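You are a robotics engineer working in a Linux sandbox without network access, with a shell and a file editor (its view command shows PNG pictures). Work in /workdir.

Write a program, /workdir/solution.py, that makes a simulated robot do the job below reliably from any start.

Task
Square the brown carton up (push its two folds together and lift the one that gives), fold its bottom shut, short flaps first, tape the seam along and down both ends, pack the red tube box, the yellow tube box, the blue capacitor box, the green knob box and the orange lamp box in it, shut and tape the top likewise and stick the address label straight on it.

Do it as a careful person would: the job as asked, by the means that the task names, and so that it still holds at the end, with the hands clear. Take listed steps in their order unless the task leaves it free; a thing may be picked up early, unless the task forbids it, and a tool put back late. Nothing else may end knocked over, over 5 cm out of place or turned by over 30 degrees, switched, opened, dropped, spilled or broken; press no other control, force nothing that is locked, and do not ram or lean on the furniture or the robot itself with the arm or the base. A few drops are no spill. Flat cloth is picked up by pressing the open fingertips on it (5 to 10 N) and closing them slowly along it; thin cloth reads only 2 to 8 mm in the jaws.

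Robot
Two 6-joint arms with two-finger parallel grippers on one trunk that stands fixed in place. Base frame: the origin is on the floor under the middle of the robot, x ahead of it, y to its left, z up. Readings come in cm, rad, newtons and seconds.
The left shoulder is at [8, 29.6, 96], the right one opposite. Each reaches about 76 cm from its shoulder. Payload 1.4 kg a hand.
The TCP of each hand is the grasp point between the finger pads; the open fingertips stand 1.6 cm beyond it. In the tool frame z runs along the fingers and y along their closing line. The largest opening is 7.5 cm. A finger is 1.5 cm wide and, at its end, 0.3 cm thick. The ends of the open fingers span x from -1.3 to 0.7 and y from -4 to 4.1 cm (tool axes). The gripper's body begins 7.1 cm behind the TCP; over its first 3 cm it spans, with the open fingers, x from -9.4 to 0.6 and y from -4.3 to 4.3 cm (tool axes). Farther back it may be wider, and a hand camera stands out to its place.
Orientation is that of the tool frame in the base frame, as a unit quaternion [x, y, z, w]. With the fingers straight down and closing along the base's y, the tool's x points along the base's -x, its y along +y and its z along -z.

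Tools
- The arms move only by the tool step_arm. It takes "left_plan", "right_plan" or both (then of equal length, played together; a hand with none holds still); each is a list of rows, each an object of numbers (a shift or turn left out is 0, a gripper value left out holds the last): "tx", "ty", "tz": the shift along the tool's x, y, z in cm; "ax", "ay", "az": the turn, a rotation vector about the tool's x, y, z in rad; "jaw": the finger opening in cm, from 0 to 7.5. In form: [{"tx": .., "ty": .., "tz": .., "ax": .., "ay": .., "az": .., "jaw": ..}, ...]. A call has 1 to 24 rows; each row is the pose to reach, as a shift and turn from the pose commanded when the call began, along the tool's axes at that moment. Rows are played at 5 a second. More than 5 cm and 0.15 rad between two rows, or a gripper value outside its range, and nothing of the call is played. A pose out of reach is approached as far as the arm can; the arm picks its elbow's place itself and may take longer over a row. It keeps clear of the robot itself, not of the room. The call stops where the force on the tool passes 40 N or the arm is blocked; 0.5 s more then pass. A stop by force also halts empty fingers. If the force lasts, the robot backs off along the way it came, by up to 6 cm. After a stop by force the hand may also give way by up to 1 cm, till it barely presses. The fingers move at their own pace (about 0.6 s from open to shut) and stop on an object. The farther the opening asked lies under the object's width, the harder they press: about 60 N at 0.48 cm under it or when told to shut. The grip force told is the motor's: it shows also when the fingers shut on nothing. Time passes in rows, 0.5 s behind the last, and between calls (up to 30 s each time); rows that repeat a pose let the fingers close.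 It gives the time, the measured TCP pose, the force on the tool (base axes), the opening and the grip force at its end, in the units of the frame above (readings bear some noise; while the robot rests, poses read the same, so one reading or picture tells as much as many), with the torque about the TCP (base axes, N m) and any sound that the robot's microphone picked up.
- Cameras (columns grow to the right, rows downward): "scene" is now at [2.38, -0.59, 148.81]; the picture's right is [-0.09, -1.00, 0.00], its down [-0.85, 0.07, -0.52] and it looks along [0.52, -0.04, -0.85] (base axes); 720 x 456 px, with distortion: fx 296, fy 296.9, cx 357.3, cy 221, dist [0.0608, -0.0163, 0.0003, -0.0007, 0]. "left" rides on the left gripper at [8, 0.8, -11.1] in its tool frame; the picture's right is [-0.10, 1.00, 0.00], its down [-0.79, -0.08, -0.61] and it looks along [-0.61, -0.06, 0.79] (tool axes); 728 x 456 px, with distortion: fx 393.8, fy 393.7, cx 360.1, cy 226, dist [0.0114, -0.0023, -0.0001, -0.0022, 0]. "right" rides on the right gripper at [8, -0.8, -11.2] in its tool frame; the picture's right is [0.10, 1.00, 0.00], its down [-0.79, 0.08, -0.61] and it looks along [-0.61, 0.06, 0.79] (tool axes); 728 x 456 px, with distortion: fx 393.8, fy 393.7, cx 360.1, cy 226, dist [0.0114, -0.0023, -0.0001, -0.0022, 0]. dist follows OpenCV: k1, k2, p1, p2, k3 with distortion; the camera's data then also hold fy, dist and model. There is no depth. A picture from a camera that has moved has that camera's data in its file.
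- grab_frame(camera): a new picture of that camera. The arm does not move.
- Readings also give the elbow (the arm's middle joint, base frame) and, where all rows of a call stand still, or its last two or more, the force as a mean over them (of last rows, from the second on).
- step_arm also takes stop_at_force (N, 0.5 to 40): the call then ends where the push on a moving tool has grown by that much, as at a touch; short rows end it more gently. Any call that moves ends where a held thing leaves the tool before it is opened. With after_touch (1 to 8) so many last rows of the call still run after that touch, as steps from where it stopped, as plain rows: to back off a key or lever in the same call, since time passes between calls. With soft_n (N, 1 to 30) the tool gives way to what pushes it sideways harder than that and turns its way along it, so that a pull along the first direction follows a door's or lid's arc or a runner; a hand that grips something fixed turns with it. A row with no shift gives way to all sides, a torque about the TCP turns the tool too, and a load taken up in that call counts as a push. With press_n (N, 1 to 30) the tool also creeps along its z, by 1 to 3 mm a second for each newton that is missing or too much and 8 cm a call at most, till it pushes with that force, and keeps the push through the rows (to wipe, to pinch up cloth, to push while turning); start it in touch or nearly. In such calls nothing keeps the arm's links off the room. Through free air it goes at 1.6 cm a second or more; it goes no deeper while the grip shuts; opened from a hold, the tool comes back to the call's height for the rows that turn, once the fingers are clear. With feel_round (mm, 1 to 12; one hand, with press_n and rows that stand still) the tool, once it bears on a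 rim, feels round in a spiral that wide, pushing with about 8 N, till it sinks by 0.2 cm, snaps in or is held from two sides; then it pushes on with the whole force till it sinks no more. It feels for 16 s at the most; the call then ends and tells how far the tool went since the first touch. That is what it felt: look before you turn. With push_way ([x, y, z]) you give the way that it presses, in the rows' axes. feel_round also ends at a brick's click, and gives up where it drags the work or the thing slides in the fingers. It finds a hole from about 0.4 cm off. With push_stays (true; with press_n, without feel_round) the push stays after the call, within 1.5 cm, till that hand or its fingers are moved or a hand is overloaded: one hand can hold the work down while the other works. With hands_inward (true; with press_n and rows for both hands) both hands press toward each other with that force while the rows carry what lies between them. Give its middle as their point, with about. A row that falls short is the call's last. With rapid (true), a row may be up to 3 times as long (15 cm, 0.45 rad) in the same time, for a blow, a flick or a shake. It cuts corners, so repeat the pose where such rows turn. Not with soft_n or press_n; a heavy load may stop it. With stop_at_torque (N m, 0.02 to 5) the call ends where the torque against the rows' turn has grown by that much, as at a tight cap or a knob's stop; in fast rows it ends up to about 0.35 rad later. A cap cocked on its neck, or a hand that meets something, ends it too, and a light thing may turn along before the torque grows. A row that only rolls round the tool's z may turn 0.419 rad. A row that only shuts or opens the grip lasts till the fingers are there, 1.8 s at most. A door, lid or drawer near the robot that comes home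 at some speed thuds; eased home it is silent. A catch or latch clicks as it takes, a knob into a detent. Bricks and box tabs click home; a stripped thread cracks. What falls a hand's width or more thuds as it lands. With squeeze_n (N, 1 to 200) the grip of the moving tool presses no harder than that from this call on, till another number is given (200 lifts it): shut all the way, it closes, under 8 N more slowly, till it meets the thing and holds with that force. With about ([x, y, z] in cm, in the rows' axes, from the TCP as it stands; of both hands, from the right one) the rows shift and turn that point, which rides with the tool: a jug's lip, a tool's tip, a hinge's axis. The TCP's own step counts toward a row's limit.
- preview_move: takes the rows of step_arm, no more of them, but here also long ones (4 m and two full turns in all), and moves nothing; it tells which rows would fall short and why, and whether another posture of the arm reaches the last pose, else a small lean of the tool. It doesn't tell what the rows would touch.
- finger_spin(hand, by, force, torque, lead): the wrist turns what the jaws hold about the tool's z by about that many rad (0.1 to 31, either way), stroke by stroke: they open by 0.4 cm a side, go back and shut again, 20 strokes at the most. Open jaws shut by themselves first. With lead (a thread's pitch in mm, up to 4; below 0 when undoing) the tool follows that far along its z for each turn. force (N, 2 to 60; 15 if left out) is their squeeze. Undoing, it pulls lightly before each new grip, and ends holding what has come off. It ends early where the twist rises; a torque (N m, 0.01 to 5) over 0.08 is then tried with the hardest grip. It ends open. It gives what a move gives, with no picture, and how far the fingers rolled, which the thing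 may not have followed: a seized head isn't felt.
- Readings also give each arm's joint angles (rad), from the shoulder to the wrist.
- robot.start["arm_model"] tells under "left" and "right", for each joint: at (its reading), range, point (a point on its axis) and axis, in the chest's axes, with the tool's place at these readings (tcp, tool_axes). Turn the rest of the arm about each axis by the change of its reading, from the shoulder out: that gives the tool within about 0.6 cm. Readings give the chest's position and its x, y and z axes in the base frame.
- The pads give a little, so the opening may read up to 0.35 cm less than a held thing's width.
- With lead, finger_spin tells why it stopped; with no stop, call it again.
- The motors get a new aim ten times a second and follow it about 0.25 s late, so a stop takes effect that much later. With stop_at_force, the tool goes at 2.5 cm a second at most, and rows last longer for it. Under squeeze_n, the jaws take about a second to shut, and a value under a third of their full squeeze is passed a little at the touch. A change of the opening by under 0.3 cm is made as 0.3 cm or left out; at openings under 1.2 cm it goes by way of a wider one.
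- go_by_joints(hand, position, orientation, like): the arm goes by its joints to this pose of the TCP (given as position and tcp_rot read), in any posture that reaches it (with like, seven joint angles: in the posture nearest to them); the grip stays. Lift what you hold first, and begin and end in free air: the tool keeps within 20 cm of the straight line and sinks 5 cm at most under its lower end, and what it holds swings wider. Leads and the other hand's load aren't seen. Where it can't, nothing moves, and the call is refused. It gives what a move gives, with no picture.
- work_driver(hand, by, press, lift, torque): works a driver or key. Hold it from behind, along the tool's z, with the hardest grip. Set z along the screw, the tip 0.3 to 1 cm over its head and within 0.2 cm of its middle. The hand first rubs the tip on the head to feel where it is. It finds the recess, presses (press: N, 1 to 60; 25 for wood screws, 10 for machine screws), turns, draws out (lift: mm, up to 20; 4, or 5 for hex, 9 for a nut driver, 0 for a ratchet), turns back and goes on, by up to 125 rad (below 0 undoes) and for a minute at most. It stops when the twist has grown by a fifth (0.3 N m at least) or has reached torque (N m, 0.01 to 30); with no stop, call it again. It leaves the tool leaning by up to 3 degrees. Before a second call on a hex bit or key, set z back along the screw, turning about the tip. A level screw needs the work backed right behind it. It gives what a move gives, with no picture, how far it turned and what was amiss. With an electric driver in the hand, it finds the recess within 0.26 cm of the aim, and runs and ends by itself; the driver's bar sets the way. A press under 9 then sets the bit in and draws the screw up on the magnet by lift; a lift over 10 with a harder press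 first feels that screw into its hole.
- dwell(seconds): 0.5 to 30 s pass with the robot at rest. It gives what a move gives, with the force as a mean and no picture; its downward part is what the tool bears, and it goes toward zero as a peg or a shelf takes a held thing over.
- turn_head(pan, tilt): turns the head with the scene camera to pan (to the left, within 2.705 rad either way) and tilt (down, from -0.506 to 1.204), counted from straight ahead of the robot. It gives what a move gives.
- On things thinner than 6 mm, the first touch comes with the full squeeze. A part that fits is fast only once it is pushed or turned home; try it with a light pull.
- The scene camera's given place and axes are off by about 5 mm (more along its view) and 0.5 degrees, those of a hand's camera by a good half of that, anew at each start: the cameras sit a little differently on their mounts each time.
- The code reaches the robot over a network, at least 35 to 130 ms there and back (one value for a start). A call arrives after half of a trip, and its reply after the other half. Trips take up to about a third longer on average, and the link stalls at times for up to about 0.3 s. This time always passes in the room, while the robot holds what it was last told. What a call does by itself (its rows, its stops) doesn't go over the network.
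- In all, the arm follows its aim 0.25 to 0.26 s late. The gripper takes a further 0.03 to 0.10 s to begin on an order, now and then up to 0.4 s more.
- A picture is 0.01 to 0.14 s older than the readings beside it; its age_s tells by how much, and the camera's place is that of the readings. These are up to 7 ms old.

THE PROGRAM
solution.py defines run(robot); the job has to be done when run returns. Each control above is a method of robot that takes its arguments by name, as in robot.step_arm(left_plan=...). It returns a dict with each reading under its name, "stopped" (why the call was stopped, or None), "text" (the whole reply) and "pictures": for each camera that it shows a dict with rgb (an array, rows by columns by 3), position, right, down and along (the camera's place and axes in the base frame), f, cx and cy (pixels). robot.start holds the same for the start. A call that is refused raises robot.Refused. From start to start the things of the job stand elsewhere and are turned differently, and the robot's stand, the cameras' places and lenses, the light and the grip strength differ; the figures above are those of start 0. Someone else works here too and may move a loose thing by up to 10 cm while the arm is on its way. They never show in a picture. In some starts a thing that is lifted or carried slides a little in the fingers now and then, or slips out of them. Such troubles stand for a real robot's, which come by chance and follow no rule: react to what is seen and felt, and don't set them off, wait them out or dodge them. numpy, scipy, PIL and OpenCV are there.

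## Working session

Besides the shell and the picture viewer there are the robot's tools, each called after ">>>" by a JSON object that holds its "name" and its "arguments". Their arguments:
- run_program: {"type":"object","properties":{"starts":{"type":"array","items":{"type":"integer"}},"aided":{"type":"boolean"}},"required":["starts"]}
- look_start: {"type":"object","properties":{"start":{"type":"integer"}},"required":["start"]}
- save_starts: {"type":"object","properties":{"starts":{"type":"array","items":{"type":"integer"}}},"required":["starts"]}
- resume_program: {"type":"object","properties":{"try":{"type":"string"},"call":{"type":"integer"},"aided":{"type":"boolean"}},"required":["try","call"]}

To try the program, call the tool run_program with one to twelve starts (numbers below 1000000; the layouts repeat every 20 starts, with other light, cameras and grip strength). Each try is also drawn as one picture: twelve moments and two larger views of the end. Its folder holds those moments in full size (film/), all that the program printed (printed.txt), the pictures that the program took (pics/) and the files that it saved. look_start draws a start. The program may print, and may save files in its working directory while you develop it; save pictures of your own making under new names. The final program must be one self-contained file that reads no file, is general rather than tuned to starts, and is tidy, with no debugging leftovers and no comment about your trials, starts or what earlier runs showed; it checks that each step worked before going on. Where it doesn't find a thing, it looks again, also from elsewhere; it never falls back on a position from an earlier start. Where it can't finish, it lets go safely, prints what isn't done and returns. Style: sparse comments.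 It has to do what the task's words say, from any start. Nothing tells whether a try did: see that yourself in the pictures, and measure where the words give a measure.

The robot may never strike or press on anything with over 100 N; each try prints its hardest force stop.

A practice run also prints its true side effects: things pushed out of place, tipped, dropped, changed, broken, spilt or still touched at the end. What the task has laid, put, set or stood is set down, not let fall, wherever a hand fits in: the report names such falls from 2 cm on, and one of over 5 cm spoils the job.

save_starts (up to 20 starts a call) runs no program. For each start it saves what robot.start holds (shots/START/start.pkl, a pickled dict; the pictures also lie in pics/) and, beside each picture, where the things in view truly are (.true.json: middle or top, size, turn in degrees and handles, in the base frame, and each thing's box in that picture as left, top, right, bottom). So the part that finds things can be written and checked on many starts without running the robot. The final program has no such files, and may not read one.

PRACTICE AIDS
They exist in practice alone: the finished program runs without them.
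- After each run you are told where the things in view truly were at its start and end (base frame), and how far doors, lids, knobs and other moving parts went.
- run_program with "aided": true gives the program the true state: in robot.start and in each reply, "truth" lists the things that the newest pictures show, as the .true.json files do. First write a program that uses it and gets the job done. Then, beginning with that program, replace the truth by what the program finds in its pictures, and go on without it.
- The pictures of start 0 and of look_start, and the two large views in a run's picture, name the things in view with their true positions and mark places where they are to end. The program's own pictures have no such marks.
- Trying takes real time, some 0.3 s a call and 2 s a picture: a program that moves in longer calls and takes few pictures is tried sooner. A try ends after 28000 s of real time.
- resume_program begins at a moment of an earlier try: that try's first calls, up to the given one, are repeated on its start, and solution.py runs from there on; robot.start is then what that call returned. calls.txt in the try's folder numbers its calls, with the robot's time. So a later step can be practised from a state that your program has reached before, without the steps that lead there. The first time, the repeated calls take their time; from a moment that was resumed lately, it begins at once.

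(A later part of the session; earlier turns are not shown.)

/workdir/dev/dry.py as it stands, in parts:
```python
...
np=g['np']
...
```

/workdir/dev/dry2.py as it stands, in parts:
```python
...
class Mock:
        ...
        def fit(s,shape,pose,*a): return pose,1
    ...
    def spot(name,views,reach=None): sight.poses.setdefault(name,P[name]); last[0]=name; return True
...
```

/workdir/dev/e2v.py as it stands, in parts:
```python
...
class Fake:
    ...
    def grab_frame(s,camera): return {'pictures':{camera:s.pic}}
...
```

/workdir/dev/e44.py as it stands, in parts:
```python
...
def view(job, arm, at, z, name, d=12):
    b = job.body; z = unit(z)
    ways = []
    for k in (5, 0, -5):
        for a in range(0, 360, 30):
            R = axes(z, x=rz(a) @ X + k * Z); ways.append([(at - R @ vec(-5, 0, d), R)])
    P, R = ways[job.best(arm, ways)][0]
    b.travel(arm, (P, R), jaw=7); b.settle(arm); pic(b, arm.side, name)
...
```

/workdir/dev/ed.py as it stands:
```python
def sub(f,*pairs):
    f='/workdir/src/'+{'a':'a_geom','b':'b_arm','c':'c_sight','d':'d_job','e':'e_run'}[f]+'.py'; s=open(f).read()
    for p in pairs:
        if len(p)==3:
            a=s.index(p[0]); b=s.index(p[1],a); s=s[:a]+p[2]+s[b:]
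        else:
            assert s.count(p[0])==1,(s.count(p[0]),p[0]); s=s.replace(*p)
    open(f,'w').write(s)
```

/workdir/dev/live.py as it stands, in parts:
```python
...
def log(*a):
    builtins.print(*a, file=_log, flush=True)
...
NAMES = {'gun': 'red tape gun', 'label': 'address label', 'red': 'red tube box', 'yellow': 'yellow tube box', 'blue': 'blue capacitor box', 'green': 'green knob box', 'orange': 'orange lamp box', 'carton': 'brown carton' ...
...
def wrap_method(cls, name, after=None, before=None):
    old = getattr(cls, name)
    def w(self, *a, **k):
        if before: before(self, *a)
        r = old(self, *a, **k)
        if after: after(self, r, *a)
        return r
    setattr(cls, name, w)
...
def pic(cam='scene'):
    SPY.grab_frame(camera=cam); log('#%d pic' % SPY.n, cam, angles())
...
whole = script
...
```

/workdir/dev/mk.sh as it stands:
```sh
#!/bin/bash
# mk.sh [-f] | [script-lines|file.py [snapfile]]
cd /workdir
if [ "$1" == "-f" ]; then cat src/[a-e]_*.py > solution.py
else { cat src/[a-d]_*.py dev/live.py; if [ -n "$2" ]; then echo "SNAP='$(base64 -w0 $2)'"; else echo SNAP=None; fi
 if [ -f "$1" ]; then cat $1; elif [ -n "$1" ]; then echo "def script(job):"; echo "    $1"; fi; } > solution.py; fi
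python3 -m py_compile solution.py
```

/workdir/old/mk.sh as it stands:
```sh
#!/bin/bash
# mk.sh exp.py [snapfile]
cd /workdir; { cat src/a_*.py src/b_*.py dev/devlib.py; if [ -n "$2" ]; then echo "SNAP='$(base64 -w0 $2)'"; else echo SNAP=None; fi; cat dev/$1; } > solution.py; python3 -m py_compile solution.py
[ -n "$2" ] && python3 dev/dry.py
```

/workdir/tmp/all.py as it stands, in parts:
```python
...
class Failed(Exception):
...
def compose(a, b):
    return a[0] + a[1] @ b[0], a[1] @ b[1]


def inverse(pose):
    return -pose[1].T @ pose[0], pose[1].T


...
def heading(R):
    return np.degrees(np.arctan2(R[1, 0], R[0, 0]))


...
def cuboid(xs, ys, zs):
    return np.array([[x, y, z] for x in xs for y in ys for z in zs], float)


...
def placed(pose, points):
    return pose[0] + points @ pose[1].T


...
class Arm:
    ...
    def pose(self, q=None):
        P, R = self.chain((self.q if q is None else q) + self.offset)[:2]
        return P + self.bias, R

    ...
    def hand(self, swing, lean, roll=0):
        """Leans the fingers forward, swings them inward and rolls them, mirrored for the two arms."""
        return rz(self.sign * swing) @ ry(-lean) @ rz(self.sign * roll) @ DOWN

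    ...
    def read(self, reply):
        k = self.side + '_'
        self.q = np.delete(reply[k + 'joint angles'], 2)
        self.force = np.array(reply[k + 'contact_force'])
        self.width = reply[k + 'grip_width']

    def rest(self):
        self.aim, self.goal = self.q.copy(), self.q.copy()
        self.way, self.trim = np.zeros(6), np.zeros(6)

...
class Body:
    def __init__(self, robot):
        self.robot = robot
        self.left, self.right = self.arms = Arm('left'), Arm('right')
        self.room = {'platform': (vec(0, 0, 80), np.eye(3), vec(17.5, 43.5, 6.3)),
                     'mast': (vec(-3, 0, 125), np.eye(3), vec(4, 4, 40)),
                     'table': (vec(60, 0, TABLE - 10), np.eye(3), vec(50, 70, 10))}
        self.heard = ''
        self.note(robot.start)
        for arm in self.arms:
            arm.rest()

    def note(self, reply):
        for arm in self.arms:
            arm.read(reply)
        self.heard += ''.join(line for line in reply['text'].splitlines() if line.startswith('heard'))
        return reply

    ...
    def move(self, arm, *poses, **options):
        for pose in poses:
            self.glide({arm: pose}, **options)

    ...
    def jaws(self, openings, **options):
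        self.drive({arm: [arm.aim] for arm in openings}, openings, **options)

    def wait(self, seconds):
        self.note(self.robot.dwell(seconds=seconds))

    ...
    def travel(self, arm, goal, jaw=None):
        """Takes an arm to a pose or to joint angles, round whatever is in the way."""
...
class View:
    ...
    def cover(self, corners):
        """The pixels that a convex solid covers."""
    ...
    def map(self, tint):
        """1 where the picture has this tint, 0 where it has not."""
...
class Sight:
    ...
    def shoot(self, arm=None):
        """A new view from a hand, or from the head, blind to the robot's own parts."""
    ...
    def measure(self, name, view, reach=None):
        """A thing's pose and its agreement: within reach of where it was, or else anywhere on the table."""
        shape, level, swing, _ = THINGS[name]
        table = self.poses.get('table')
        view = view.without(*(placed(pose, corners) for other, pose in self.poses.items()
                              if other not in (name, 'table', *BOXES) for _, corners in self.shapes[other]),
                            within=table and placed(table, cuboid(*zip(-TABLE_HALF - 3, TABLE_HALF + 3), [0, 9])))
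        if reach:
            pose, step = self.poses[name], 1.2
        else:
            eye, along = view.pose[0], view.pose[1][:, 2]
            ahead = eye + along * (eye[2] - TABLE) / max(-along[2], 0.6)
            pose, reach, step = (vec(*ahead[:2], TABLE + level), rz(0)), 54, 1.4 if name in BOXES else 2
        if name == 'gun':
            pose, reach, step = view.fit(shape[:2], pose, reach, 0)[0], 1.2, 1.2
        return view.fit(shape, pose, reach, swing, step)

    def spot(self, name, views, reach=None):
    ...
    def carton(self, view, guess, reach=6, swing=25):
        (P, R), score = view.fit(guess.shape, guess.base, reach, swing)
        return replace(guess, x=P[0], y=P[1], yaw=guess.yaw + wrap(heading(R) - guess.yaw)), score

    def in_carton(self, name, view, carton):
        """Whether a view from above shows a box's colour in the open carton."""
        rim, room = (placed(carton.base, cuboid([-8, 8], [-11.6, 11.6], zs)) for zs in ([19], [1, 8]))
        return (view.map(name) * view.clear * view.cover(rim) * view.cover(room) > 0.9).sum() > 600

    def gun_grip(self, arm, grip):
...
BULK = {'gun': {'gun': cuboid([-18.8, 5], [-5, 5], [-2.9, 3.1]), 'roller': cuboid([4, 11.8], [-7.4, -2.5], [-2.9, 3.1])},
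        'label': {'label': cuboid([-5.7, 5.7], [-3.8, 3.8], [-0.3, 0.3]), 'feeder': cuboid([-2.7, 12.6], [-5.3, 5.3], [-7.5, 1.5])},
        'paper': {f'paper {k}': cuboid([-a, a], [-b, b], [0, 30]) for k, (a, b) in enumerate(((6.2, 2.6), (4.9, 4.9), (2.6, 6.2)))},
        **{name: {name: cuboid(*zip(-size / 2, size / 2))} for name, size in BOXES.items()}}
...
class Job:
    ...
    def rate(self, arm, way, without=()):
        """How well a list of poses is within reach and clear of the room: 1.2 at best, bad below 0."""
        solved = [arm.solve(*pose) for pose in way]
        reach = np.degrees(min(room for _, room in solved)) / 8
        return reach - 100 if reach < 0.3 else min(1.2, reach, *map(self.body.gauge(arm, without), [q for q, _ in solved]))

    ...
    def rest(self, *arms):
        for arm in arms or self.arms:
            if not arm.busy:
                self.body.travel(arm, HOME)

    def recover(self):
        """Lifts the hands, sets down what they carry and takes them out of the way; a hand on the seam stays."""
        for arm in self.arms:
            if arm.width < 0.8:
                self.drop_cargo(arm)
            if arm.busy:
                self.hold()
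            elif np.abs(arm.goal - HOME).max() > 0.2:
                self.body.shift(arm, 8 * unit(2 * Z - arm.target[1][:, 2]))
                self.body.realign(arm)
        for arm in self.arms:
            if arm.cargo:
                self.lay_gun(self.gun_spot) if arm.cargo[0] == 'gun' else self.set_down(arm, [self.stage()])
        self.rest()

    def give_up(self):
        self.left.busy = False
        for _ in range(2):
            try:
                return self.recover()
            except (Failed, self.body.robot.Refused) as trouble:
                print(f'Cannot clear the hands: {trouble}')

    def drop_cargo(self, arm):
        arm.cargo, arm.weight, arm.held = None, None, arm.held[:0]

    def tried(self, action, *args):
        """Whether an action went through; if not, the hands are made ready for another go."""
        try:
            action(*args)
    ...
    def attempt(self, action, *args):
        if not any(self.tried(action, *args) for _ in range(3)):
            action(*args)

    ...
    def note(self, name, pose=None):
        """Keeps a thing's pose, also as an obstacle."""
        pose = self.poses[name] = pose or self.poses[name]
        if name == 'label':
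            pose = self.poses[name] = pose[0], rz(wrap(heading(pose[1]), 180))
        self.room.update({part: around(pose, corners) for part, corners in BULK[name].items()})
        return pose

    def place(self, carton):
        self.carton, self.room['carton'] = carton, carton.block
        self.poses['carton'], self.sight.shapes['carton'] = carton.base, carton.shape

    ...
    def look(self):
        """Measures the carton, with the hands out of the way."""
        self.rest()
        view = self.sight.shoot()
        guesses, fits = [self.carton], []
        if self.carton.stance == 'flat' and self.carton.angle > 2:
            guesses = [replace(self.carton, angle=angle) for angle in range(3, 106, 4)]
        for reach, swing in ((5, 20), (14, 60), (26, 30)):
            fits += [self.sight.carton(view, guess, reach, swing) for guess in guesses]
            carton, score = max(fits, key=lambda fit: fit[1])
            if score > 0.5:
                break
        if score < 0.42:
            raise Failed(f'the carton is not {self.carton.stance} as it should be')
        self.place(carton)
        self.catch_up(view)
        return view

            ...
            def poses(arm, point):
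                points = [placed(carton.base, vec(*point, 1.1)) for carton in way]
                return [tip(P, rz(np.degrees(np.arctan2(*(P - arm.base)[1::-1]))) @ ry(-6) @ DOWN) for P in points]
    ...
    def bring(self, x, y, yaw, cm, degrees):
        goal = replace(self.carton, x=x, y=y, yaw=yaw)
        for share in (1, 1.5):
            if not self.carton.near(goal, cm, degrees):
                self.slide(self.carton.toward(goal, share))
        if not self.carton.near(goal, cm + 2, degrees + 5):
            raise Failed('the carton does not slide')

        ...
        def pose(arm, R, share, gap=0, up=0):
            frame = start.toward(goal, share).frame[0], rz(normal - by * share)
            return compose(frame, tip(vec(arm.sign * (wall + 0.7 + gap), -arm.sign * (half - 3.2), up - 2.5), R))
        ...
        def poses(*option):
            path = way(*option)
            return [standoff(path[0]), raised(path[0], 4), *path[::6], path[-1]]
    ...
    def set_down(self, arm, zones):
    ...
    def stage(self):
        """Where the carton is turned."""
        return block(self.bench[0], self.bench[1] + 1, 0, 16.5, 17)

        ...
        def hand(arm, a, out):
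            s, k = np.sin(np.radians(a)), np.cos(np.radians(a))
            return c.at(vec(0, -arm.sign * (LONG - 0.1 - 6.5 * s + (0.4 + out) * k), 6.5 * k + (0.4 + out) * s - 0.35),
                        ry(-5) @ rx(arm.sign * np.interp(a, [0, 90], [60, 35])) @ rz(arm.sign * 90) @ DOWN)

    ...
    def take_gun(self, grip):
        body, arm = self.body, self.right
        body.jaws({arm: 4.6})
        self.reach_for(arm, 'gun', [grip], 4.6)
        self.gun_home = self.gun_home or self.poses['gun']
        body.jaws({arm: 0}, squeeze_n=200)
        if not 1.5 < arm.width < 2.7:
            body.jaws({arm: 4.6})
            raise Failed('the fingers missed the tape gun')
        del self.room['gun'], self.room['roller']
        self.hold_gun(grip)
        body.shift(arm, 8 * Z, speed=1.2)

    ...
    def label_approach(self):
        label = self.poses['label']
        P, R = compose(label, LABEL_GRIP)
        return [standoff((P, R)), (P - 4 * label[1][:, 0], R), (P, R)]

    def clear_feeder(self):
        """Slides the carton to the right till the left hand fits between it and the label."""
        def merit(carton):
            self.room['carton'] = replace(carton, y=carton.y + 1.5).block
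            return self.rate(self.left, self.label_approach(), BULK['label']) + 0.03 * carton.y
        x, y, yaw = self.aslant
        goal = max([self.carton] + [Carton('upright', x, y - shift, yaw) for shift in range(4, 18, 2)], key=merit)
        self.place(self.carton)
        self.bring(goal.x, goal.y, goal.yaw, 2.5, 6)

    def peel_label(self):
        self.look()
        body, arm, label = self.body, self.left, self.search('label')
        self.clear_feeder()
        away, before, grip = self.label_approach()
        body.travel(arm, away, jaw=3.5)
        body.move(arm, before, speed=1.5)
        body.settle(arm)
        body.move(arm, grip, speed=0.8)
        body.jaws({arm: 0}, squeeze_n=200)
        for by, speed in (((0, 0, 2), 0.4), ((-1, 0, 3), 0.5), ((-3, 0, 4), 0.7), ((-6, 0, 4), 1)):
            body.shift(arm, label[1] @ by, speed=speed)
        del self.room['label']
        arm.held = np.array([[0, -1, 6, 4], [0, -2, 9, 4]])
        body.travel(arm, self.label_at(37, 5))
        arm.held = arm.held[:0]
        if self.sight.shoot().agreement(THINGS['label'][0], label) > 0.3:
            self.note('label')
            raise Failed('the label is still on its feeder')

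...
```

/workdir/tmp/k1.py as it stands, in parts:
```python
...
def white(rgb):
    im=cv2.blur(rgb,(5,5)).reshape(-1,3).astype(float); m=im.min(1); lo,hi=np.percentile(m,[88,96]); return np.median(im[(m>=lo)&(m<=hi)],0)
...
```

```bash
cd /workdir && cat > tmp/ed2.py <<'E'
exec(open('/workdir/dev/ed.py').read())
sub('c',
("        return (view.map(name) * view.clear * view.cover(rim) * view.cover(room) > 0.9).sum() > 600\n",
"""        found = view.map(name) * view.clear * view.cover(rim) * view.cover(room) > 0.9
        if name == 'orange':  # so is card in deep shade
            found &= view.rgb[..., 0] > 0.35 * view.camera.white[0]
        return cv2.erode(found.astype(np.uint8), np.ones((3, 3))).sum() > 300
"""),
("        return view.fit(shape, pose, reach, swing, step)\n",
"""        pose, score = view.fit(shape, pose, reach, swing, step)
        return view.fit(shape, pose, 4, 10, 0.5) if name == 'label' else (pose, score)
"""))
sub('d',
("""        for arm in self.arms:
            if arm.width < 0.8:
                self.drop_cargo(arm)
            if arm.busy:
""","""        lost = [name for name in map(self.loss, self.arms) if name]
        for arm in self.arms:
            if arm.busy:
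"""),
("""self.set_down(arm, [self.stage()])
        self.rest()

    def give_up""","""self.set_down(arm, [self.stage()])
        self.rest()
        for name in lost:
            if self.sight.spot(name, [self.sight.shoot()]):
                self.note(name)

    def loss(self, arm):
        \"\"\"Shuts a carrying hand again; names its load if that is gone.\"\"\"
        if arm.cargo:
            name = arm.cargo[0]
            self.body.jaws({arm: 0})
            if arm.width < 0.8:
                self.drop_cargo(arm)
                self.note(name)
                return name

    def give_up"""),
("            if score > 0.5:\n                break\n        if score < 0.42:","            if score > 0.65:\n                break\n        if score < 0.42:"),
("    def clear_feeder(self):","    def peel_label(self):",'''    def clear_feeder(self):
        """Slides the carton along its seam till the left hand fits between it and the label."""
        def merit(carton):
            self.room['carton'] = replace(carton, y=carton.y + 1.5).block
            return self.rate(self.left, self.label_approach(), BULK['label']) + 0.03 * carton.y
        c = self.carton
        goal = max((replace(c, x=x, y=y) for x, y, _ in placed(c.base, cuboid([0], range(0, -18, -2), [0]))), key=merit)
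        self.place(c)
        self.bring(goal.x, goal.y, goal.yaw, 1.9, 6)

'''),
("""        body.jaws({arm: 0}, squeeze_n=200)
        for by, speed in""","""        body.jaws({arm: 0}, squeeze_n=200)
        if arm.width > 0.4:
            body.jaws({arm: 3.5})
            body.move(arm, before, speed=1)
            raise Failed('the fingers took the feeder with the label')
        for by, speed in"""),
)
E
python3 tmp/ed2.py; for s in 1 4 6 7 8 9 14 16; do grep "peel_label:1750" runs/079_start$s/where.txt | sed 's/.*f\[[^]]*\] \(w[0-9.]*\) R.*/\1/' | tr '\n' ' '; sed -n '/stick_label/,$p' runs/079_start$s/log.txt | grep carton | cut -c1-95 | tail -n 2 | tr '\n' '|'; echo; done; python3 dev/dry2.py 1 15 8 14 | cut -c1-330
```

```text
w0.03 #818   carton upright 0 [40.8 -9.4 17.3] moved [ 5.8  2.4 -2.3] 0.87 err [ 0.  -0.3  0.3] z 79.|#876   carton upright 0 [41.6 -7.8 18. ] moved [0.8 1.6 0.7] 0.86 err [ 0.1 -0.3  0. ] z 79.2 t|
w0.02 #856   carton upright 0 [42.8 -9.3 17.2] moved [ 5.   2.6 -2.3] 0.91 err [-0.2 -0.2  0.2] z 79.|#916   carton upright 0 [43.1 -8.4 16.9] moved [ 0.3  0.9 -0.3] 0.91 err [-0.1 -0.2 -0.1] z 79.|
w0.02 #803   carton upright 0 [41.3 -2.  21. ] moved [0. 0. 0.] 0.90 err [-0.2  0.3 -0. ] z 74.8 tilt|#863   carton upright 0 [41.5 -1.7 21.9] moved [0.1 0.3 0.9] 0.91 err [-0.2  0.3 -1.1] z 74.8 t|
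w0.03 #843   carton upright 0 [42.6 -7.5 21.8] moved [6.2 2.3 4.1] 0.88 err [-0.2  0.3 -0.2] z 79.2 t|#902   carton upright 0 [42.7 -7.5 22.5] moved [0.1 0.  0.6] 0.87 err [-0.3  0.3 -0.5] z 79.2 t|
w0.02 #863   carton upright 0 [39.7 -5.9 18. ] moved [ 4.1  1.9 -1.7] 0.86 err [-0.3 -0.2  0. ] z 79.|#922   carton upright 0 [41.2 -4.6 19.6] moved [1.5 1.3 1.6] 0.89 err [-0.2 -0.3  0.6] z 79.2 t|
w0.03 #821   carton upright 0 [40.8 -2.3 18.4] moved [0. 0. 0.] 0.81 err [-0.2 -0.5  1.4] z 74.8 tilt|#881   carton upright 0 [40.9 -2.3 18.4] moved [ 0.1 -0.   0. ] 0.81 err [-0.3 -0.4  0.4] z 74.|
w0.03 #856   carton upright 0 [43.2 -9.4 17.1] moved [ 5.5  2.3 -2.6] 0.92 err [-0.2 -0.4  1.1] z 79.|#915   carton upright 0 [44.2 -7.8 17.7] moved [1.1 1.7 0.6] 0.91 err [-0.1 -0.3  0.7] z 79.2 t|
w0.04 #814   carton upright 0 [41.4 -2.3 19.4] moved [0. 0. 0.] 0.90 err [ 0.1 -0.2  0.4] z 74.8 tilt|#874   carton upright 0 [42.7 -1.3 22.5] moved [1.4 1.  3.1] 0.89 err [ 0.1 -0.1  0.5] z 79.2 t|
== 1 bench [41.  0.] gun(49,-49,55) EDGE 10.5 yel(25,38,90) gre(31,27,45) blu(32,39,90) red(43,39,0) sq 39.0 r[-3 -5.1 4.0] y[3 -5.1 4.0] b[-3 -6.5 7.0] g[3 -5.1 7.2] o[-3 2.2 7.0] gun(47,-47,10) lab y -14.3 rows 7246 20s 
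    set_dow/release:1375 l yellow -0.3; pick/reach_for:1034 l wall -0.0; pack_bo/pick:1359 r platform -0.0
== 15 bench [37. -5.] gun(46,-51,55) EDGE 8.5 ora(22,-56,0) gre(25,38,90) red(37,38,0) blu(31,-52,-90) yel(25,26,90) sq 33.5 r[-3 -5.1 4.0] y[3 -1.5 4.0] b[-3 6.5 3.0] g[-3 -5.1 7.2] o[-3 5.1 6.0] gun(42,-47,10) lab y -16.5 rows 7054 21s 
    IK l turn_bo/tumble:1272 -9 q4; IK l turn_bo/tumble:1274 -8 q6; IK l turn_bo/tumble:1275 -8 q6; IK r turn_bo/tumble:1275 -3 q4; IK r stand_u/tumble:1271 -2 q4; IK l stand_u/tumble:1272 -8 q6; IK l stand_u/tumble:1274 -8 q6; IK l stand_u/tumble:1275 -3 q4
== 8 bench [34.  0.] gun(46,-52,55) EDGE 7.5 gre(25,39,90) DRAW red(27,22,-74) red(24,24,-90) yel(38,39,45) blu(31,22,-90) ora(22,-56,0) sq 33.5 r[-3 -3.5 4.0] y[3 -6.1 4.0] b[-3 -3.7 7.0] g[3 -6.5 7.2] o[-3 5.9 3.0] gun(37,-47,10) lab y -6.8 rows 7459 26s 
    park_gu/lay_gun:1635 r card -0.4; park_gu/lay_gun:1637 r card -0.5; put_asi/set_down:1411 l wall -0.2; set_dow/release:1375 l wall -0.0; set_dow/release:1375 l red -0.2; square_/push_folds:1158 l blue -0.8; square_/push_folds:1159 l blue -1.6; square_/push_folds:1163 l blue -1.6; square_/push_folds:1164 l blue -1.6; seal/shu
== 14 bench [41.  0.] gun(49,-49,55) EDGE 10.5 ora(30,-56,0) gre(30,38,90) yel(31,27,45) red(54,28,90) DRAW blu(50,14,89) blu(55,39,0) sq 39.0 r[-3 -5.1 4.0] y[3 -5.1 4.0] b[-3 -5.1 7.0] g[3 -5.1 7.2] o[-3 5.1 3.0] gun(52,-47,10) lab y -12.5 rows 7470 23s 
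    set_dow/release:1375 l wall -0.2
```

```bash
cd /workdir && cat > dev/inject.py <<'E'
# dev only: opens the jaws in mid-carry to practise the recovery
CHANCE = {'gun': 0, 'box': 0}
_drive, _rng, _seen = Body.drive, [], set()
def drive(body, aims, jaws=None, **o):
    arm = next(iter(aims))
    if not _rng: _rng.append(np.random.default_rng(int(abs(SPY.start['left_position'][0] * 1000 + SPY.start['right_position'][1] * 77777))))
    if not arm.cargo: _seen.discard(arm.side)
    if arm.cargo and arm.side not in _seen and sys._getframe(1).f_code.co_name == 'travel' and len(aims[arm]) > 4:
        _seen.add(arm.side); rng, name = _rng[0], arm.cargo[0]
        if rng.random() < CHANCE['gun' if name == 'gun' else 'box']:
            k = int(rng.integers(2, min(len(aims[arm]), 24)))
            _drive(body, {arm: aims[arm][:k]}); arm.goal = arm.q.copy()
            P, R = compose(arm.pose(), inverse(arm.cargo[1]))
            _drive(body, {arm: [arm.aim]}, {arm: 7.5}); body.wait(1); _drive(body, {arm: [arm.aim]}, {arm: 3})
            log('#%d INJECT' % SPY.n, name, 'row', k, 'of', len(aims[arm]), 'at', P, 'up', R[2]); LAST[:] = [name]
            raise Failed('injected drop')
    return _drive(body, aims, jaws, **o)
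Body.drive = drive
LAST = []
def landed(job, r):
    if LAST:
        name = LAST.pop(); SPY.grab_frame(camera='scene'); t = SPY.seen.get(NAMES[name])
        log('#%d LANDED' % SPY.n, name, t and {k: t[k] for k in ('centre', 'yaw', 'tilt', 'handles') if k in t}, 'noted', job.poses[name][0], '%.0f' % heading(job.poses[name][1]))
wrap_method(Job, 'recover', landed)
E
cat dev/inject.py > tmp/x8.py; cat >> tmp/x8.py <<'E'
def script(job):
    CHANCE['box'] = 0.4
    whole(job, 0, 4)
    job.attempt(job.bend_short_flaps); job.attempt(job.shut)
    CHANCE['gun'] = 1
    for _ in range(6):
        job.tried(job.strip, 8.3)
        t = SPY.seen.get('red tape gun')
        if t and (t['tilt'] > 10 or t['centre'][2] > 77.5):
            log('BAD POSE'); arm = job.right; P = np.array(t['centre'])
            for sw in (0, 50):
                R = arm.hand(sw, 15)
                with suppress(Failed):
                    job.body.travel(arm, (P - 22 * R[:, 2], R), jaw=7); pic('right')
            return
GIVE_UP = True
E
dev/mk.sh tmp/x8.py
```

```text
(no output)
```

>>> {"name": "run_program", "arguments": {"starts": [0,2,3,5,10,11,12,13,17,19], "aided": true}}

```text
start 0: the program ran to its end; ended at 1292 s after 509 calls; force stops 0; side effects: order gun on the floor; order carton front bottom is still touched; order carton back bottom is still touched; picture: runs/080_start0/film.png
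truly, at the start (base frame, cm): brown carton middle [46.7, -2.5, 74.2], turned -66.0 degrees; red tube box middle [38.9, 17.9, 76.0], turned -174.0 degrees; brown carton inside top [42.7, -4.2, 82.8], turned -66.0 degrees; yellow tube box middle [38.3, 37.1, 76.0], turned 0.0 degrees; blue capacitor box middle [66.4, 3.7, 75.5], turned -73.0 degrees; green knob box middle [52.2, 28.8, 75.6], turned -81.0 degrees; orange lamp box middle [32.9, -35.0, 75.5], turned -4.0 degrees; address label middle [66.3, 22.7, 81.5], turned -113.0 degrees; brown carton left wall middle [45.3, 0.8, 74.9], turned to 2.0 degrees (shut 90.0, open 0.0); brown carton left bottom flap middle [37.1, -2.9, 74.9], turned to 0.0 degrees (shut 90.0, open 0.0); brown carton left top flap middle [53.6, 4.4, 74.9], turned to 0.0 degrees (shut 90.0, open 0.0); red tape gun middle [53.4, -43.3, 76.9], turned 10.0 degrees; brown carton right bottom flap middle [46.7, -24.8, 74.5], turned to -0.0 degrees (shut 90.0, open 0.0); brown carton back bottom flap middle [45.0, -21.8, 75.2], turned to 0.0 degrees (shut 90.0, open 0.0); brown carton front bottom flap middle [38.1, -6.2, 74.2], turned to 0.0 degrees (shut 90.0, open 0.0); brown carton front top flap middle [55.3, 1.3, 74.2], turned to 0.0 degrees (shut 90.0, open 0.0)
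truly, at the end (base frame, cm): brown carton middle [33.2, -5.5, 87.6], turned -69.0 degrees; red tube box middle [36.9, 42.0, 76.0], turned -90.0 degrees; brown carton inside top [41.2, -2.3, 92.1], turned -69.0 degrees; yellow tube box middle [59.1, 41.7, 76.0], turned -91.0 degrees; blue capacitor box middle [48.8, 43.0, 75.5], turned -45.0 degrees; green knob box middle [57.9, 31.1, 75.6], turned -135.0 degrees; orange lamp box middle [35.2, -50.8, 75.5], turned 90.0 degrees; address label middle [66.3, 22.7, 81.5], turned -113.0 degrees; brown carton left bottom flap middle [38.4, 4.7, 92.3], turned to 90.0 degrees (shut 90.0, open 0.0); brown carton left wall middle [36.9, 8.7, 87.6], turned to 87.7 degrees (shut 90.0, open 0.0); brown carton front bottom flap middle [37.2, -3.9, 92.7], turned to 90.3 degrees (shut 90.0, open 0.0); brown carton back bottom flap middle [45.5, -1.3, 92.7], turned to 90.3 degrees (shut 90.0, open 0.0); brown carton left top flap middle [36.9, 8.7, 78.7], turned to 0.4 degrees (shut 90.0, open 0.0); brown carton right bottom flap middle [44.4, -9.9, 92.3], turned to 90.0 degrees (shut 90.0, open 0.0); brown carton front top flap middle [33.2, -5.5, 78.3], turned to 0.7 degrees (shut 90.0, open 0.0); brown carton back top flap middle [49.5, 0.2, 78.3], turned to 0.3 degrees (shut 90.0, open 0.0)
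truly, parts that move: brown carton left wall turns from 90 (shut) to 0 (open) degrees: 2 at the start, 2 to 135 on the way, 87.7 at the end; brown carton left bottom flap turns from 90 (shut) to 0 (open) degrees: 0 at the start, 0 to 119.7 on the way, 90 at the end; brown carton left top flap turns from 90 (shut) to 0 (open) degrees: 0 at the start, 0 to 0.4 on the way, 0.4 at the end; brown carton right bottom flap turns from 90 (shut) to 0 (open) degrees: -0 at the start, -0 to 118.9 on the way, 90 at the end; brown carton back bottom flap turns from 90 (shut) to 0 (open) degrees: 0 at the start, 0 to 90.3 on the way, 90.3 at the end; brown carton front bottom flap turns from 90 (shut) to 0 (open) degrees: 0 at the start, 0 to 90.3 on the way, 90.3 at the end; brown carton front top flap turns from 90 (shut) to 0 (open) degrees: 0 at the start, -5.5 to 1.9 on the way, 0.7 at the end; brown carton back wall turns from 90 (shut) to 0 (open) degrees: 178 at the start, 45 to 178 on the way, 92.3 at the end
Trying again: injected drop
Trying again: injected drop
Trying again: the gun is nowhere to be seen
Trying again: the gun is nowhere to be seen
Trying again: the gun is nowhere to be seen
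Trying again: the gun is nowhere to be seen
Trying again: the gun is nowhere to be seen
Done.

start 2: the program ran to its end; ended at 903 s after 387 calls; force stops 0; side effects: order carton front bottom is still touched; order carton back bottom is still touched; picture: runs/080_start2/film.png
truly, at the start (base frame, cm): brown carton middle [46.0, -6.7, 74.2], turned -81.0 degrees; red tube box middle [45.2, 11.1, 76.0], turned -90.0 degrees; brown carton inside top [41.6, -7.4, 82.8], turned -81.0 degrees; yellow tube box middle [40.9, 19.6, 76.0], turned -120.0 degrees; blue capacitor box middle [56.6, 12.5, 75.5], turned 115.0 degrees; green knob box middle [54.2, 26.8, 75.6], turned -38.0 degrees; orange lamp box middle [41.5, -45.8, 75.5], turned -160.0 degrees; address label middle [75.3, 12.4, 81.5], turned -79.0 degrees; brown carton front bottom flap middle [36.7, -8.1, 74.2], turned to 0.0 degrees (shut 90.0, open 0.0); brown carton left bottom flap middle [36.6, -4.6, 74.9], turned to 0.0 degrees (shut 90.0, open 0.0); brown carton back bottom flap middle [39.2, -24.9, 75.2], turned to 0.0 degrees (shut 90.0, open 0.0); brown carton left wall middle [45.5, -3.2, 74.9], turned to 2.0 degrees (shut 90.0, open 0.0); brown carton back wall middle [48.5, -23.5, 75.2], turned to 178.0 degrees (shut 90.0, open 0.0); brown carton left top flap middle [54.3, -1.9, 74.9], turned to 0.0 degrees (shut 90.0, open 0.0); brown carton front top flap middle [55.3, -5.3, 74.2], turned to 0.0 degrees (shut 90.0, open 0.0); brown carton back top flap middle [57.8, -22.1, 75.2], turned to 0.0 degrees (shut 90.0, open 0.0)
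truly, at the end (base frame, cm): brown carton middle [33.1, -5.3, 87.6], turned -68.0 degrees; red tube box middle [59.7, 20.9, 76.0], turned -89.0 degrees; brown carton inside top [41.1, -2.1, 92.1], turned -68.0 degrees; yellow tube box middle [59.8, 28.6, 76.0], turned -90.0 degrees; blue capacitor box middle [34.2, 37.0, 75.5], turned 179.0 degrees; green knob box middle [56.7, 37.4, 75.6], turned -1.0 degrees; orange lamp box middle [41.5, -45.8, 75.5], turned -160.0 degrees; address label middle [75.3, 12.4, 81.5], turned -79.0 degrees; brown carton left bottom flap middle [38.2, 4.9, 92.3], turned to 90.0 degrees (shut 90.0, open 0.0); brown carton front bottom flap middle [37.1, -3.7, 92.7], turned to 90.3 degrees (shut 90.0, open 0.0); brown carton left wall middle [36.8, 8.9, 87.6], turned to 87.7 degrees (shut 90.0, open 0.0); brown carton back bottom flap middle [45.4, -1.1, 92.7], turned to 90.3 degrees (shut 90.0, open 0.0); brown carton back wall middle [49.4, 0.5, 87.6], turned to 92.3 degrees (shut 90.0, open 0.0); brown carton left top flap middle [36.8, 8.9, 78.7], turned to 0.0 degrees (shut 90.0, open 0.0); brown carton right bottom flap middle [44.3, -9.7, 92.3], turned to 90.0 degrees (shut 90.0, open 0.0); brown carton front top flap middle [33.2, -5.2, 78.3], turned to 2.0 degrees (shut 90.0, open 0.0)
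truly, parts that move: brown carton front bottom flap turns from 90 (shut) to 0 (open) degrees: 0 at the start, -0.3 to 90.3 on the way, 90.3 at the end; brown carton left bottom flap turns from 90 (shut) to 0 (open) degrees: 0 at the start, 0 to 118.9 on the way, 90 at the end; brown carton back bottom flap turns from 90 (shut) to 0 (open) degrees: 0 at the start, 0 to 90.3 on the way, 90.3 at the end; brown carton left wall turns from 90 (shut) to 0 (open) degrees: 2 at the start, 2 to 135 on the way, 87.7 at the end; brown carton back wall turns from 90 (shut) to 0 (open) degrees: 178 at the start, 45 to 178 on the way, 92.3 at the end; brown carton left top flap turns from 90 (shut) to 0 (open) degrees: 0 at the start, 0 to 0 on the way, 0 at the end; brown carton front top flap turns from 90 (shut) to 0 (open) degrees: 0 at the start, 0 to 2.2 on the way, 2 at the end; brown carton back top flap turns from 90 (shut) to 0 (open) degrees: 0 at the start, -0.5 to 7.8 on the way, -0.5 at the end
Trying again: injected drop
Trying again: injected drop
Trying again: injected drop
Trying again: injected drop
Trying again: injected drop
Trying again: the right hand cannot reach [ 60. -54.  86.]
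Trying again: the right hand cannot reach [ 60. -54.  86.]
Trying again: the right hand cannot reach [ 60. -54.  86.]
Trying again: the right hand cannot reach [ 60. -54.  86.]
Trying again: the right hand cannot reach [ 60. -54.  86.]
Done.

start 3: the program ran to its end; ended at 1275 s after 522 calls; force stops 0; side effects: order gun on the floor; order carton front bottom is still touched; order carton back bottom is still touched; picture: runs/080_start3/film.png
truly, at the start (base frame, cm): brown carton middle [41.1, 4.6, 74.2], turned -90.0 degrees; red tube box middle [44.5, 25.8, 76.0], turned 160.0 degrees; brown carton inside top [36.6, 4.6, 82.8], turned -90.0 degrees; yellow tube box middle [54.7, 22.9, 76.0], turned 2.0 degrees; blue capacitor box middle [40.0, 39.2, 75.5], turned -111.0 degrees; green knob box middle [54.8, 40.3, 75.6], turned 112.0 degrees; orange lamp box middle [41.2, -28.0, 75.5], turned 177.0 degrees; address label middle [65.6, 25.6, 81.5], turned -108.0 degrees; brown carton left bottom flap middle [32.1, 8.1, 74.9], turned to 0.0 degrees (shut 90.0, open 0.0); brown carton left wall middle [41.1, 8.1, 74.9], turned to 2.0 degrees (shut 90.0, open 0.0); brown carton front bottom flap middle [31.7, 4.6, 74.2], turned to 0.0 degrees (shut 90.0, open 0.0); brown carton right bottom flap middle [31.9, -15.9, 74.5], turned to -0.0 degrees (shut 90.0, open 0.0); red tape gun middle [53.4, -38.3, 76.9], turned 10.0 degrees; brown carton right wall middle [40.9, -16.0, 74.5], turned to 2.0 degrees (shut 90.0, open 0.0); brown carton back bottom flap middle [31.6, -12.4, 75.2], turned to 0.0 degrees (shut 90.0, open 0.0); brown carton left top flap middle [50.1, 8.0, 74.9], turned to 0.0 degrees (shut 90.0, open 0.0)
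truly, at the end (base frame, cm): brown carton middle [30.6, -5.9, 87.7], turned -69.0 degrees; red tube box middle [52.3, 46.1, 76.0], turned 179.0 degrees; brown carton inside top [38.6, -2.6, 92.2], turned -69.0 degrees; yellow tube box middle [55.6, 32.7, 76.0], turned 179.0 degrees; green knob box middle [34.2, 48.1, 75.6], turned -179.0 degrees; orange lamp box middle [35.3, -46.5, 75.5], turned 90.0 degrees; address label middle [65.6, 25.6, 81.5], turned -108.0 degrees; brown carton left bottom flap middle [35.7, 4.3, 92.3], turned to 90.0 degrees (shut 90.0, open 0.0); brown carton left wall middle [34.3, 8.3, 87.5], turned to 87.7 degrees (shut 90.0, open 0.0); brown carton front bottom flap middle [34.5, -4.2, 92.8], turned to 90.3 degrees (shut 90.0, open 0.0); brown carton back bottom flap middle [42.9, -1.6, 92.9], turned to 90.3 degrees (shut 90.0, open 0.0); brown carton back wall middle [47.0, -0.1, 87.9], turned to 92.3 degrees (shut 90.0, open 0.0); brown carton left top flap middle [34.5, 8.2, 78.5], turned to 0.0 degrees (shut 90.0, open 0.0); brown carton right bottom flap middle [41.7, -10.2, 92.6], turned to 90.0 degrees (shut 90.0, open 0.0); brown carton front top flap middle [30.9, -6.0, 78.3], turned to 2.6 degrees (shut 90.0, open 0.0); brown carton back top flap middle [47.1, -0.3, 78.5], turned to 0.2 degrees (shut 90.0, open 0.0)
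truly, parts that move: brown carton left bottom flap turns from 90 (shut) to 0 (open) degrees: 0 at the start, 0 to 118.8 on the way, 90 at the end; brown carton left wall turns from 90 (shut) to 0 (open) degrees: 2 at the start, 2 to 135 on the way, 87.7 at the end; brown carton front bottom flap turns from 90 (shut) to 0 (open) degrees: 0 at the start, 0 to 90.3 on the way, 90.3 at the end; brown carton right bottom flap turns from 90 (shut) to 0 (open) degrees: -0 at the start, -0 to 119.7 on the way, 90 at the end; brown carton right wall turns from 90 (shut) to 0 (open) degrees: 2 at the start, 2 to 135 on the way, 87.7 at the end; brown carton back bottom flap turns from 90 (shut) to 0 (open) degrees: 0 at the start, 0 to 90.3 on the way, 90.3 at the end; brown carton left top flap turns from 90 (shut) to 0 (open) degrees: 0 at the start, 0 to 0 on the way, 0 at the end; brown carton back wall turns from 90 (shut) to 0 (open) degrees: 178 at the start, 45 to 178 on the way, 92.3 at the end
Trying again: injected drop
Trying again: injected drop
Trying again: injected drop
Trying again: injected drop
Trying again: the gun is nowhere to be seen
Trying again: the gun is nowhere to be seen
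Trying again: the gun is nowhere to be seen
Trying again: the gun is nowhere to be seen
Trying again: the gun is nowhere to be seen
Done.

start 5: the program ran to its end; ended at 2084 s after 813 calls; force stops 0; side effects: order blue was dropped, not set down; red tube box was let fall 5 cm into its place; blue capacitor box was let fall 8 cm into its place; green knob box was let fall 5 cm into its place; picture: runs/080_start5/film.png
truly, at the start (base frame, cm): brown carton middle [42.5, -5.5, 74.2], turned -101.0 degrees; red tube box middle [44.7, 11.7, 76.0], turned -92.0 degrees; brown carton inside top [38.1, -4.6, 82.8], turned -101.0 degrees; yellow tube box middle [35.1, 29.2, 76.0], turned 103.0 degrees; blue capacitor box middle [63.8, 2.7, 75.5], turned -81.0 degrees; green knob box middle [48.4, 18.5, 75.6], turned -82.0 degrees; orange lamp box middle [39.8, -39.3, 75.5], turned 164.0 degrees; address label middle [61.7, 16.6, 81.5], turned -75.0 degrees; brown carton front bottom flap middle [33.3, -3.7, 74.2], turned to 0.0 degrees (shut 90.0, open 0.0); brown carton left bottom flap middle [34.4, -0.3, 74.9], turned to 0.0 degrees (shut 90.0, open 0.0); brown carton back bottom flap middle [30.0, -20.3, 75.2], turned to 0.0 degrees (shut 90.0, open 0.0); brown carton left wall middle [43.2, -2.0, 74.9], turned to 2.0 degrees (shut 90.0, open 0.0); brown carton back wall middle [39.2, -22.2, 75.2], turned to 178.0 degrees (shut 90.0, open 0.0); brown carton front top flap middle [51.7, -7.3, 74.2], turned to 0.0 degrees (shut 90.0, open 0.0); brown carton left top flap middle [52.0, -3.8, 74.9], turned to 0.0 degrees (shut 90.0, open 0.0); brown carton back top flap middle [48.4, -24.0, 75.2], turned to 0.0 degrees (shut 90.0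, open 0.0)
truly, at the end (base frame, cm): brown carton middle [37.8, 0.1, 74.2], turned -87.0 degrees; red tube box middle [35.7, 37.4, 76.0], turned 1.0 degrees; brown carton inside top [33.3, -0.1, 82.8], turned -87.0 degrees; yellow tube box middle [28.5, 36.3, 76.0], turned 179.0 degrees; blue capacitor box middle [47.4, 3.1, 76.5], turned -90.0 degrees; green knob box middle [30.6, 26.2, 75.6], turned -136.0 degrees; orange lamp box middle [28.3, -54.9, 75.5], turned -179.0 degrees; address label middle [61.7, 16.6, 81.5], turned -75.0 degrees; brown carton back bottom flap middle [29.3, -17.3, 75.2], turned to 0.0 degrees (shut 90.0, open 0.0); brown carton back wall middle [38.7, -16.8, 75.2], turned to 178.0 degrees (shut 90.0, open 0.0); roll of packing paper middle [69.0, 33.8, 89.0], turned -90.0 degrees
truly, parts that move: brown carton front bottom flap turns from 90 (shut) to 0 (open) degrees: 0 at the start, 0 to 0 on the way, 0 at the end; brown carton left bottom flap turns from 90 (shut) to 0 (open) degrees: 0 at the start, 0 to 0 on the way, 0 at the end; brown carton back bottom flap turns from 90 (shut) to 0 (open) degrees: 0 at the start, 0 to 0 on the way, 0 at the end; brown carton left wall turns from 90 (shut) to 0 (open) degrees: 2 at the start, 2 to 2 on the way, 2 at the end; brown carton back wall turns from 90 (shut) to 0 (open) degrees: 178 at the start, 178 to 178 on the way, 178 at the end; brown carton front top flap turns from 90 (shut) to 0 (open) degrees: 0 at the start, 0 to 0 on the way, 0 at the end; brown carton left top flap turns from 90 (shut) to 0 (open) degrees: 0 at the start, 0 to 0.3 on the way, 0.3 at the end; brown carton back top flap turns from 90 (shut) to 0 (open) degrees: 0 at the start, 0 to 0 on the way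, 0 at the end
Trying again: injected drop
Trying again: injected drop
Trying again: injected drop
Trying again: injected drop
Trying again: injected drop
Trying again: injected drop
Trying again: the blue is not where it seemed to be
Trying again: the blue is not where it seemed to be
Trying again: the blue is not where it seemed to be
Trying again: the right hand cannot reach [ 22. -21. 121.]
Stopped: the right hand cannot reach [ 22. -21. 121.]
Cannot clear the hands: the right hand cannot reach [ 22. -21. 121.]
Cannot clear the hands: the right hand cannot reach [ 22. -21. 121.]

start 10: the program ran to its end; ended at 719 s after 295 calls; force stops 0; side effects: order carton back bottom is still touched; order carton front bottom is still touched; picture: runs/080_start10/film.png
truly, at the start (base frame, cm): brown carton middle [49.0, -0.7, 74.2], turned -90.0 degrees; red tube box middle [36.5, 17.1, 76.0], turned -71.0 degrees; brown carton inside top [44.5, -0.7, 82.8], turned -90.0 degrees; yellow tube box middle [49.8, 18.7, 76.0], turned -156.0 degrees; blue capacitor box middle [56.7, 34.2, 75.5], turned 75.0 degrees; green knob box middle [59.4, 24.4, 75.6], turned -100.0 degrees; orange lamp box middle [38.5, -36.7, 75.5], turned -170.0 degrees; address label middle [68.5, 20.8, 81.5], turned -90.0 degrees; brown carton back bottom flap middle [39.6, -17.7, 75.2], turned to 0.0 degrees (shut 90.0, open 0.0); brown carton front bottom flap middle [39.6, -0.7, 74.2], turned to 0.0 degrees (shut 90.0, open 0.0); brown carton left bottom flap middle [40.0, 2.8, 74.9], turned to 0.0 degrees (shut 90.0, open 0.0); brown carton back wall middle [49.0, -17.7, 75.2], turned to 178.0 degrees (shut 90.0, open 0.0); brown carton left wall middle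 [49.0, 2.8, 74.9], turned to 2.0 degrees (shut 90.0, open 0.0); brown carton back top flap middle [58.4, -17.7, 75.2], turned to 0.0 degrees (shut 90.0, open 0.0); brown carton left top flap middle [58.0, 2.8, 74.9], turned to 0.0 degrees (shut 90.0, open 0.0); brown carton front top flap middle [58.4, -0.7, 74.2], turned to 0.0 degrees (shut 90.0, open 0.0)
truly, at the end (base frame, cm): brown carton middle [31.4, -6.0, 87.6], turned -70.0 degrees; red tube box middle [37.2, 41.7, 76.0], turned -90.0 degrees; brown carton inside top [39.6, -3.1, 92.1], turned -70.0 degrees; yellow tube box middle [48.4, 43.3, 76.0], turned -88.0 degrees; blue capacitor box middle [56.7, 34.2, 75.5], turned 75.0 degrees; green knob box middle [59.4, 24.4, 75.6], turned -100.0 degrees; orange lamp box middle [35.0, -50.6, 75.5], turned -92.0 degrees; address label middle [68.5, 20.8, 81.5], turned -90.0 degrees; brown carton left bottom flap middle [36.9, 4.3, 92.3], turned to 90.0 degrees (shut 90.0, open 0.0); brown carton front bottom flap middle [35.5, -4.6, 92.7], turned to 90.3 degrees (shut 90.0, open 0.0); brown carton left wall middle [35.5, 8.3, 87.6], turned to 89.6 degrees (shut 90.0, open 0.0); brown carton back bottom flap middle [43.7, -1.7, 92.7], turned to 90.3 degrees (shut 90.0, open 0.0); brown carton back wall middle [47.8, -0.3, 87.7], turned to 90.4 degrees (shut 90.0, open 0.0); brown carton right bottom flap middle [42.3, -10.5, 92.3], turned to 90.0 degrees (shut 90.0, open 0.0); brown carton left top flap middle [35.6, 8.2, 78.6], turned to 1.2 degrees (shut 90.0, open 0.0); brown carton front top flap middle [31.4, -6.0, 78.3], turned to -0.3 degrees (shut 90.0, open 0.0)
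truly, parts that move: brown carton back bottom flap turns from 90 (shut) to 0 (open) degrees: 0 at the start, 0 to 90.3 on the way, 90.3 at the end; brown carton front bottom flap turns from 90 (shut) to 0 (open) degrees: 0 at the start, 0 to 90.3 on the way, 90.3 at the end; brown carton left bottom flap turns from 90 (shut) to 0 (open) degrees: 0 at the start, 0 to 119.1 on the way, 90 at the end; brown carton back wall turns from 90 (shut) to 0 (open) degrees: 178 at the start, 45 to 178 on the way, 90.4 at the end; brown carton left wall turns from 90 (shut) to 0 (open) degrees: 2 at the start, 2 to 135 on the way, 89.6 at the end; brown carton back top flap turns from 90 (shut) to 0 (open) degrees: 0 at the start, -0.3 to 7.4 on the way, 0.3 at the end; brown carton left top flap turns from 90 (shut) to 0 (open) degrees: 0 at the start, 0 to 1.3 on the way, 1.2 at the end; brown carton front top flap turns from 90 (shut) to 0 (open) degrees: 0 at the start, -6.2 to 2.4 on the way, -0.3 at the end
Trying again: injected drop
Trying again: injected drop
Trying again: the right hand cannot reach [ 62. -58.  76.]
Trying again: the right hand cannot reach [ 62. -58.  76.]
Trying again: the right hand cannot reach [ 62. -58.  76.]
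Trying again: the right hand cannot reach [ 62. -58.  76.]
Trying again: the right hand cannot reach [ 62. -58.  76.]
Done.

start 11: the program ran to its end; ended at 1410 s after 583 calls; force stops 0; side effects: order gun on the floor; order carton front bottom is still touched; order carton back bottom is still touched; picture: runs/080_start11/film.png
truly, at the start (base frame, cm): brown carton middle [44.1, 3.9, 74.2], turned -89.0 degrees; red tube box middle [44.9, 25.3, 76.0], turned -99.0 degrees; brown carton inside top [39.6, 3.8, 82.8], turned -89.0 degrees; yellow tube box middle [37.7, 38.9, 76.0], turned -160.0 degrees; blue capacitor box middle [48.9, 35.4, 75.5], turned -172.0 degrees; green knob box middle [60.5, 25.9, 75.6], turned -89.0 degrees; orange lamp box middle [44.5, -36.5, 75.5], turned 166.0 degrees; address label middle [69.2, 28.0, 81.5], turned -92.0 degrees; brown carton front bottom flap middle [34.7, 3.6, 74.2], turned to 0.0 degrees (shut 90.0, open 0.0); brown carton back bottom flap middle [35.1, -13.3, 75.2], turned to 0.0 degrees (shut 90.0, open 0.0); brown carton left bottom flap middle [35.0, 7.2, 74.9], turned to 0.0 degrees (shut 90.0, open 0.0); brown carton left wall middle [44.0, 7.4, 74.9], turned to 2.0 degrees (shut 90.0, open 0.0); brown carton back wall middle [44.5, -13.1, 75.2], turned to 178.0 degrees (shut 90.0, open 0.0); brown carton left top flap middle [53.0, 7.6, 74.9], turned to 0.0 degrees (shut 90.0, open 0.0); brown carton front top flap middle [53.5, 4.1, 74.2], turned to 0.0 degrees (shut 90.0, open 0.0); brown carton back top flap middle [53.9, -12.9, 75.2], turned to 0.0 degrees (shut 90.0, open 0.0)
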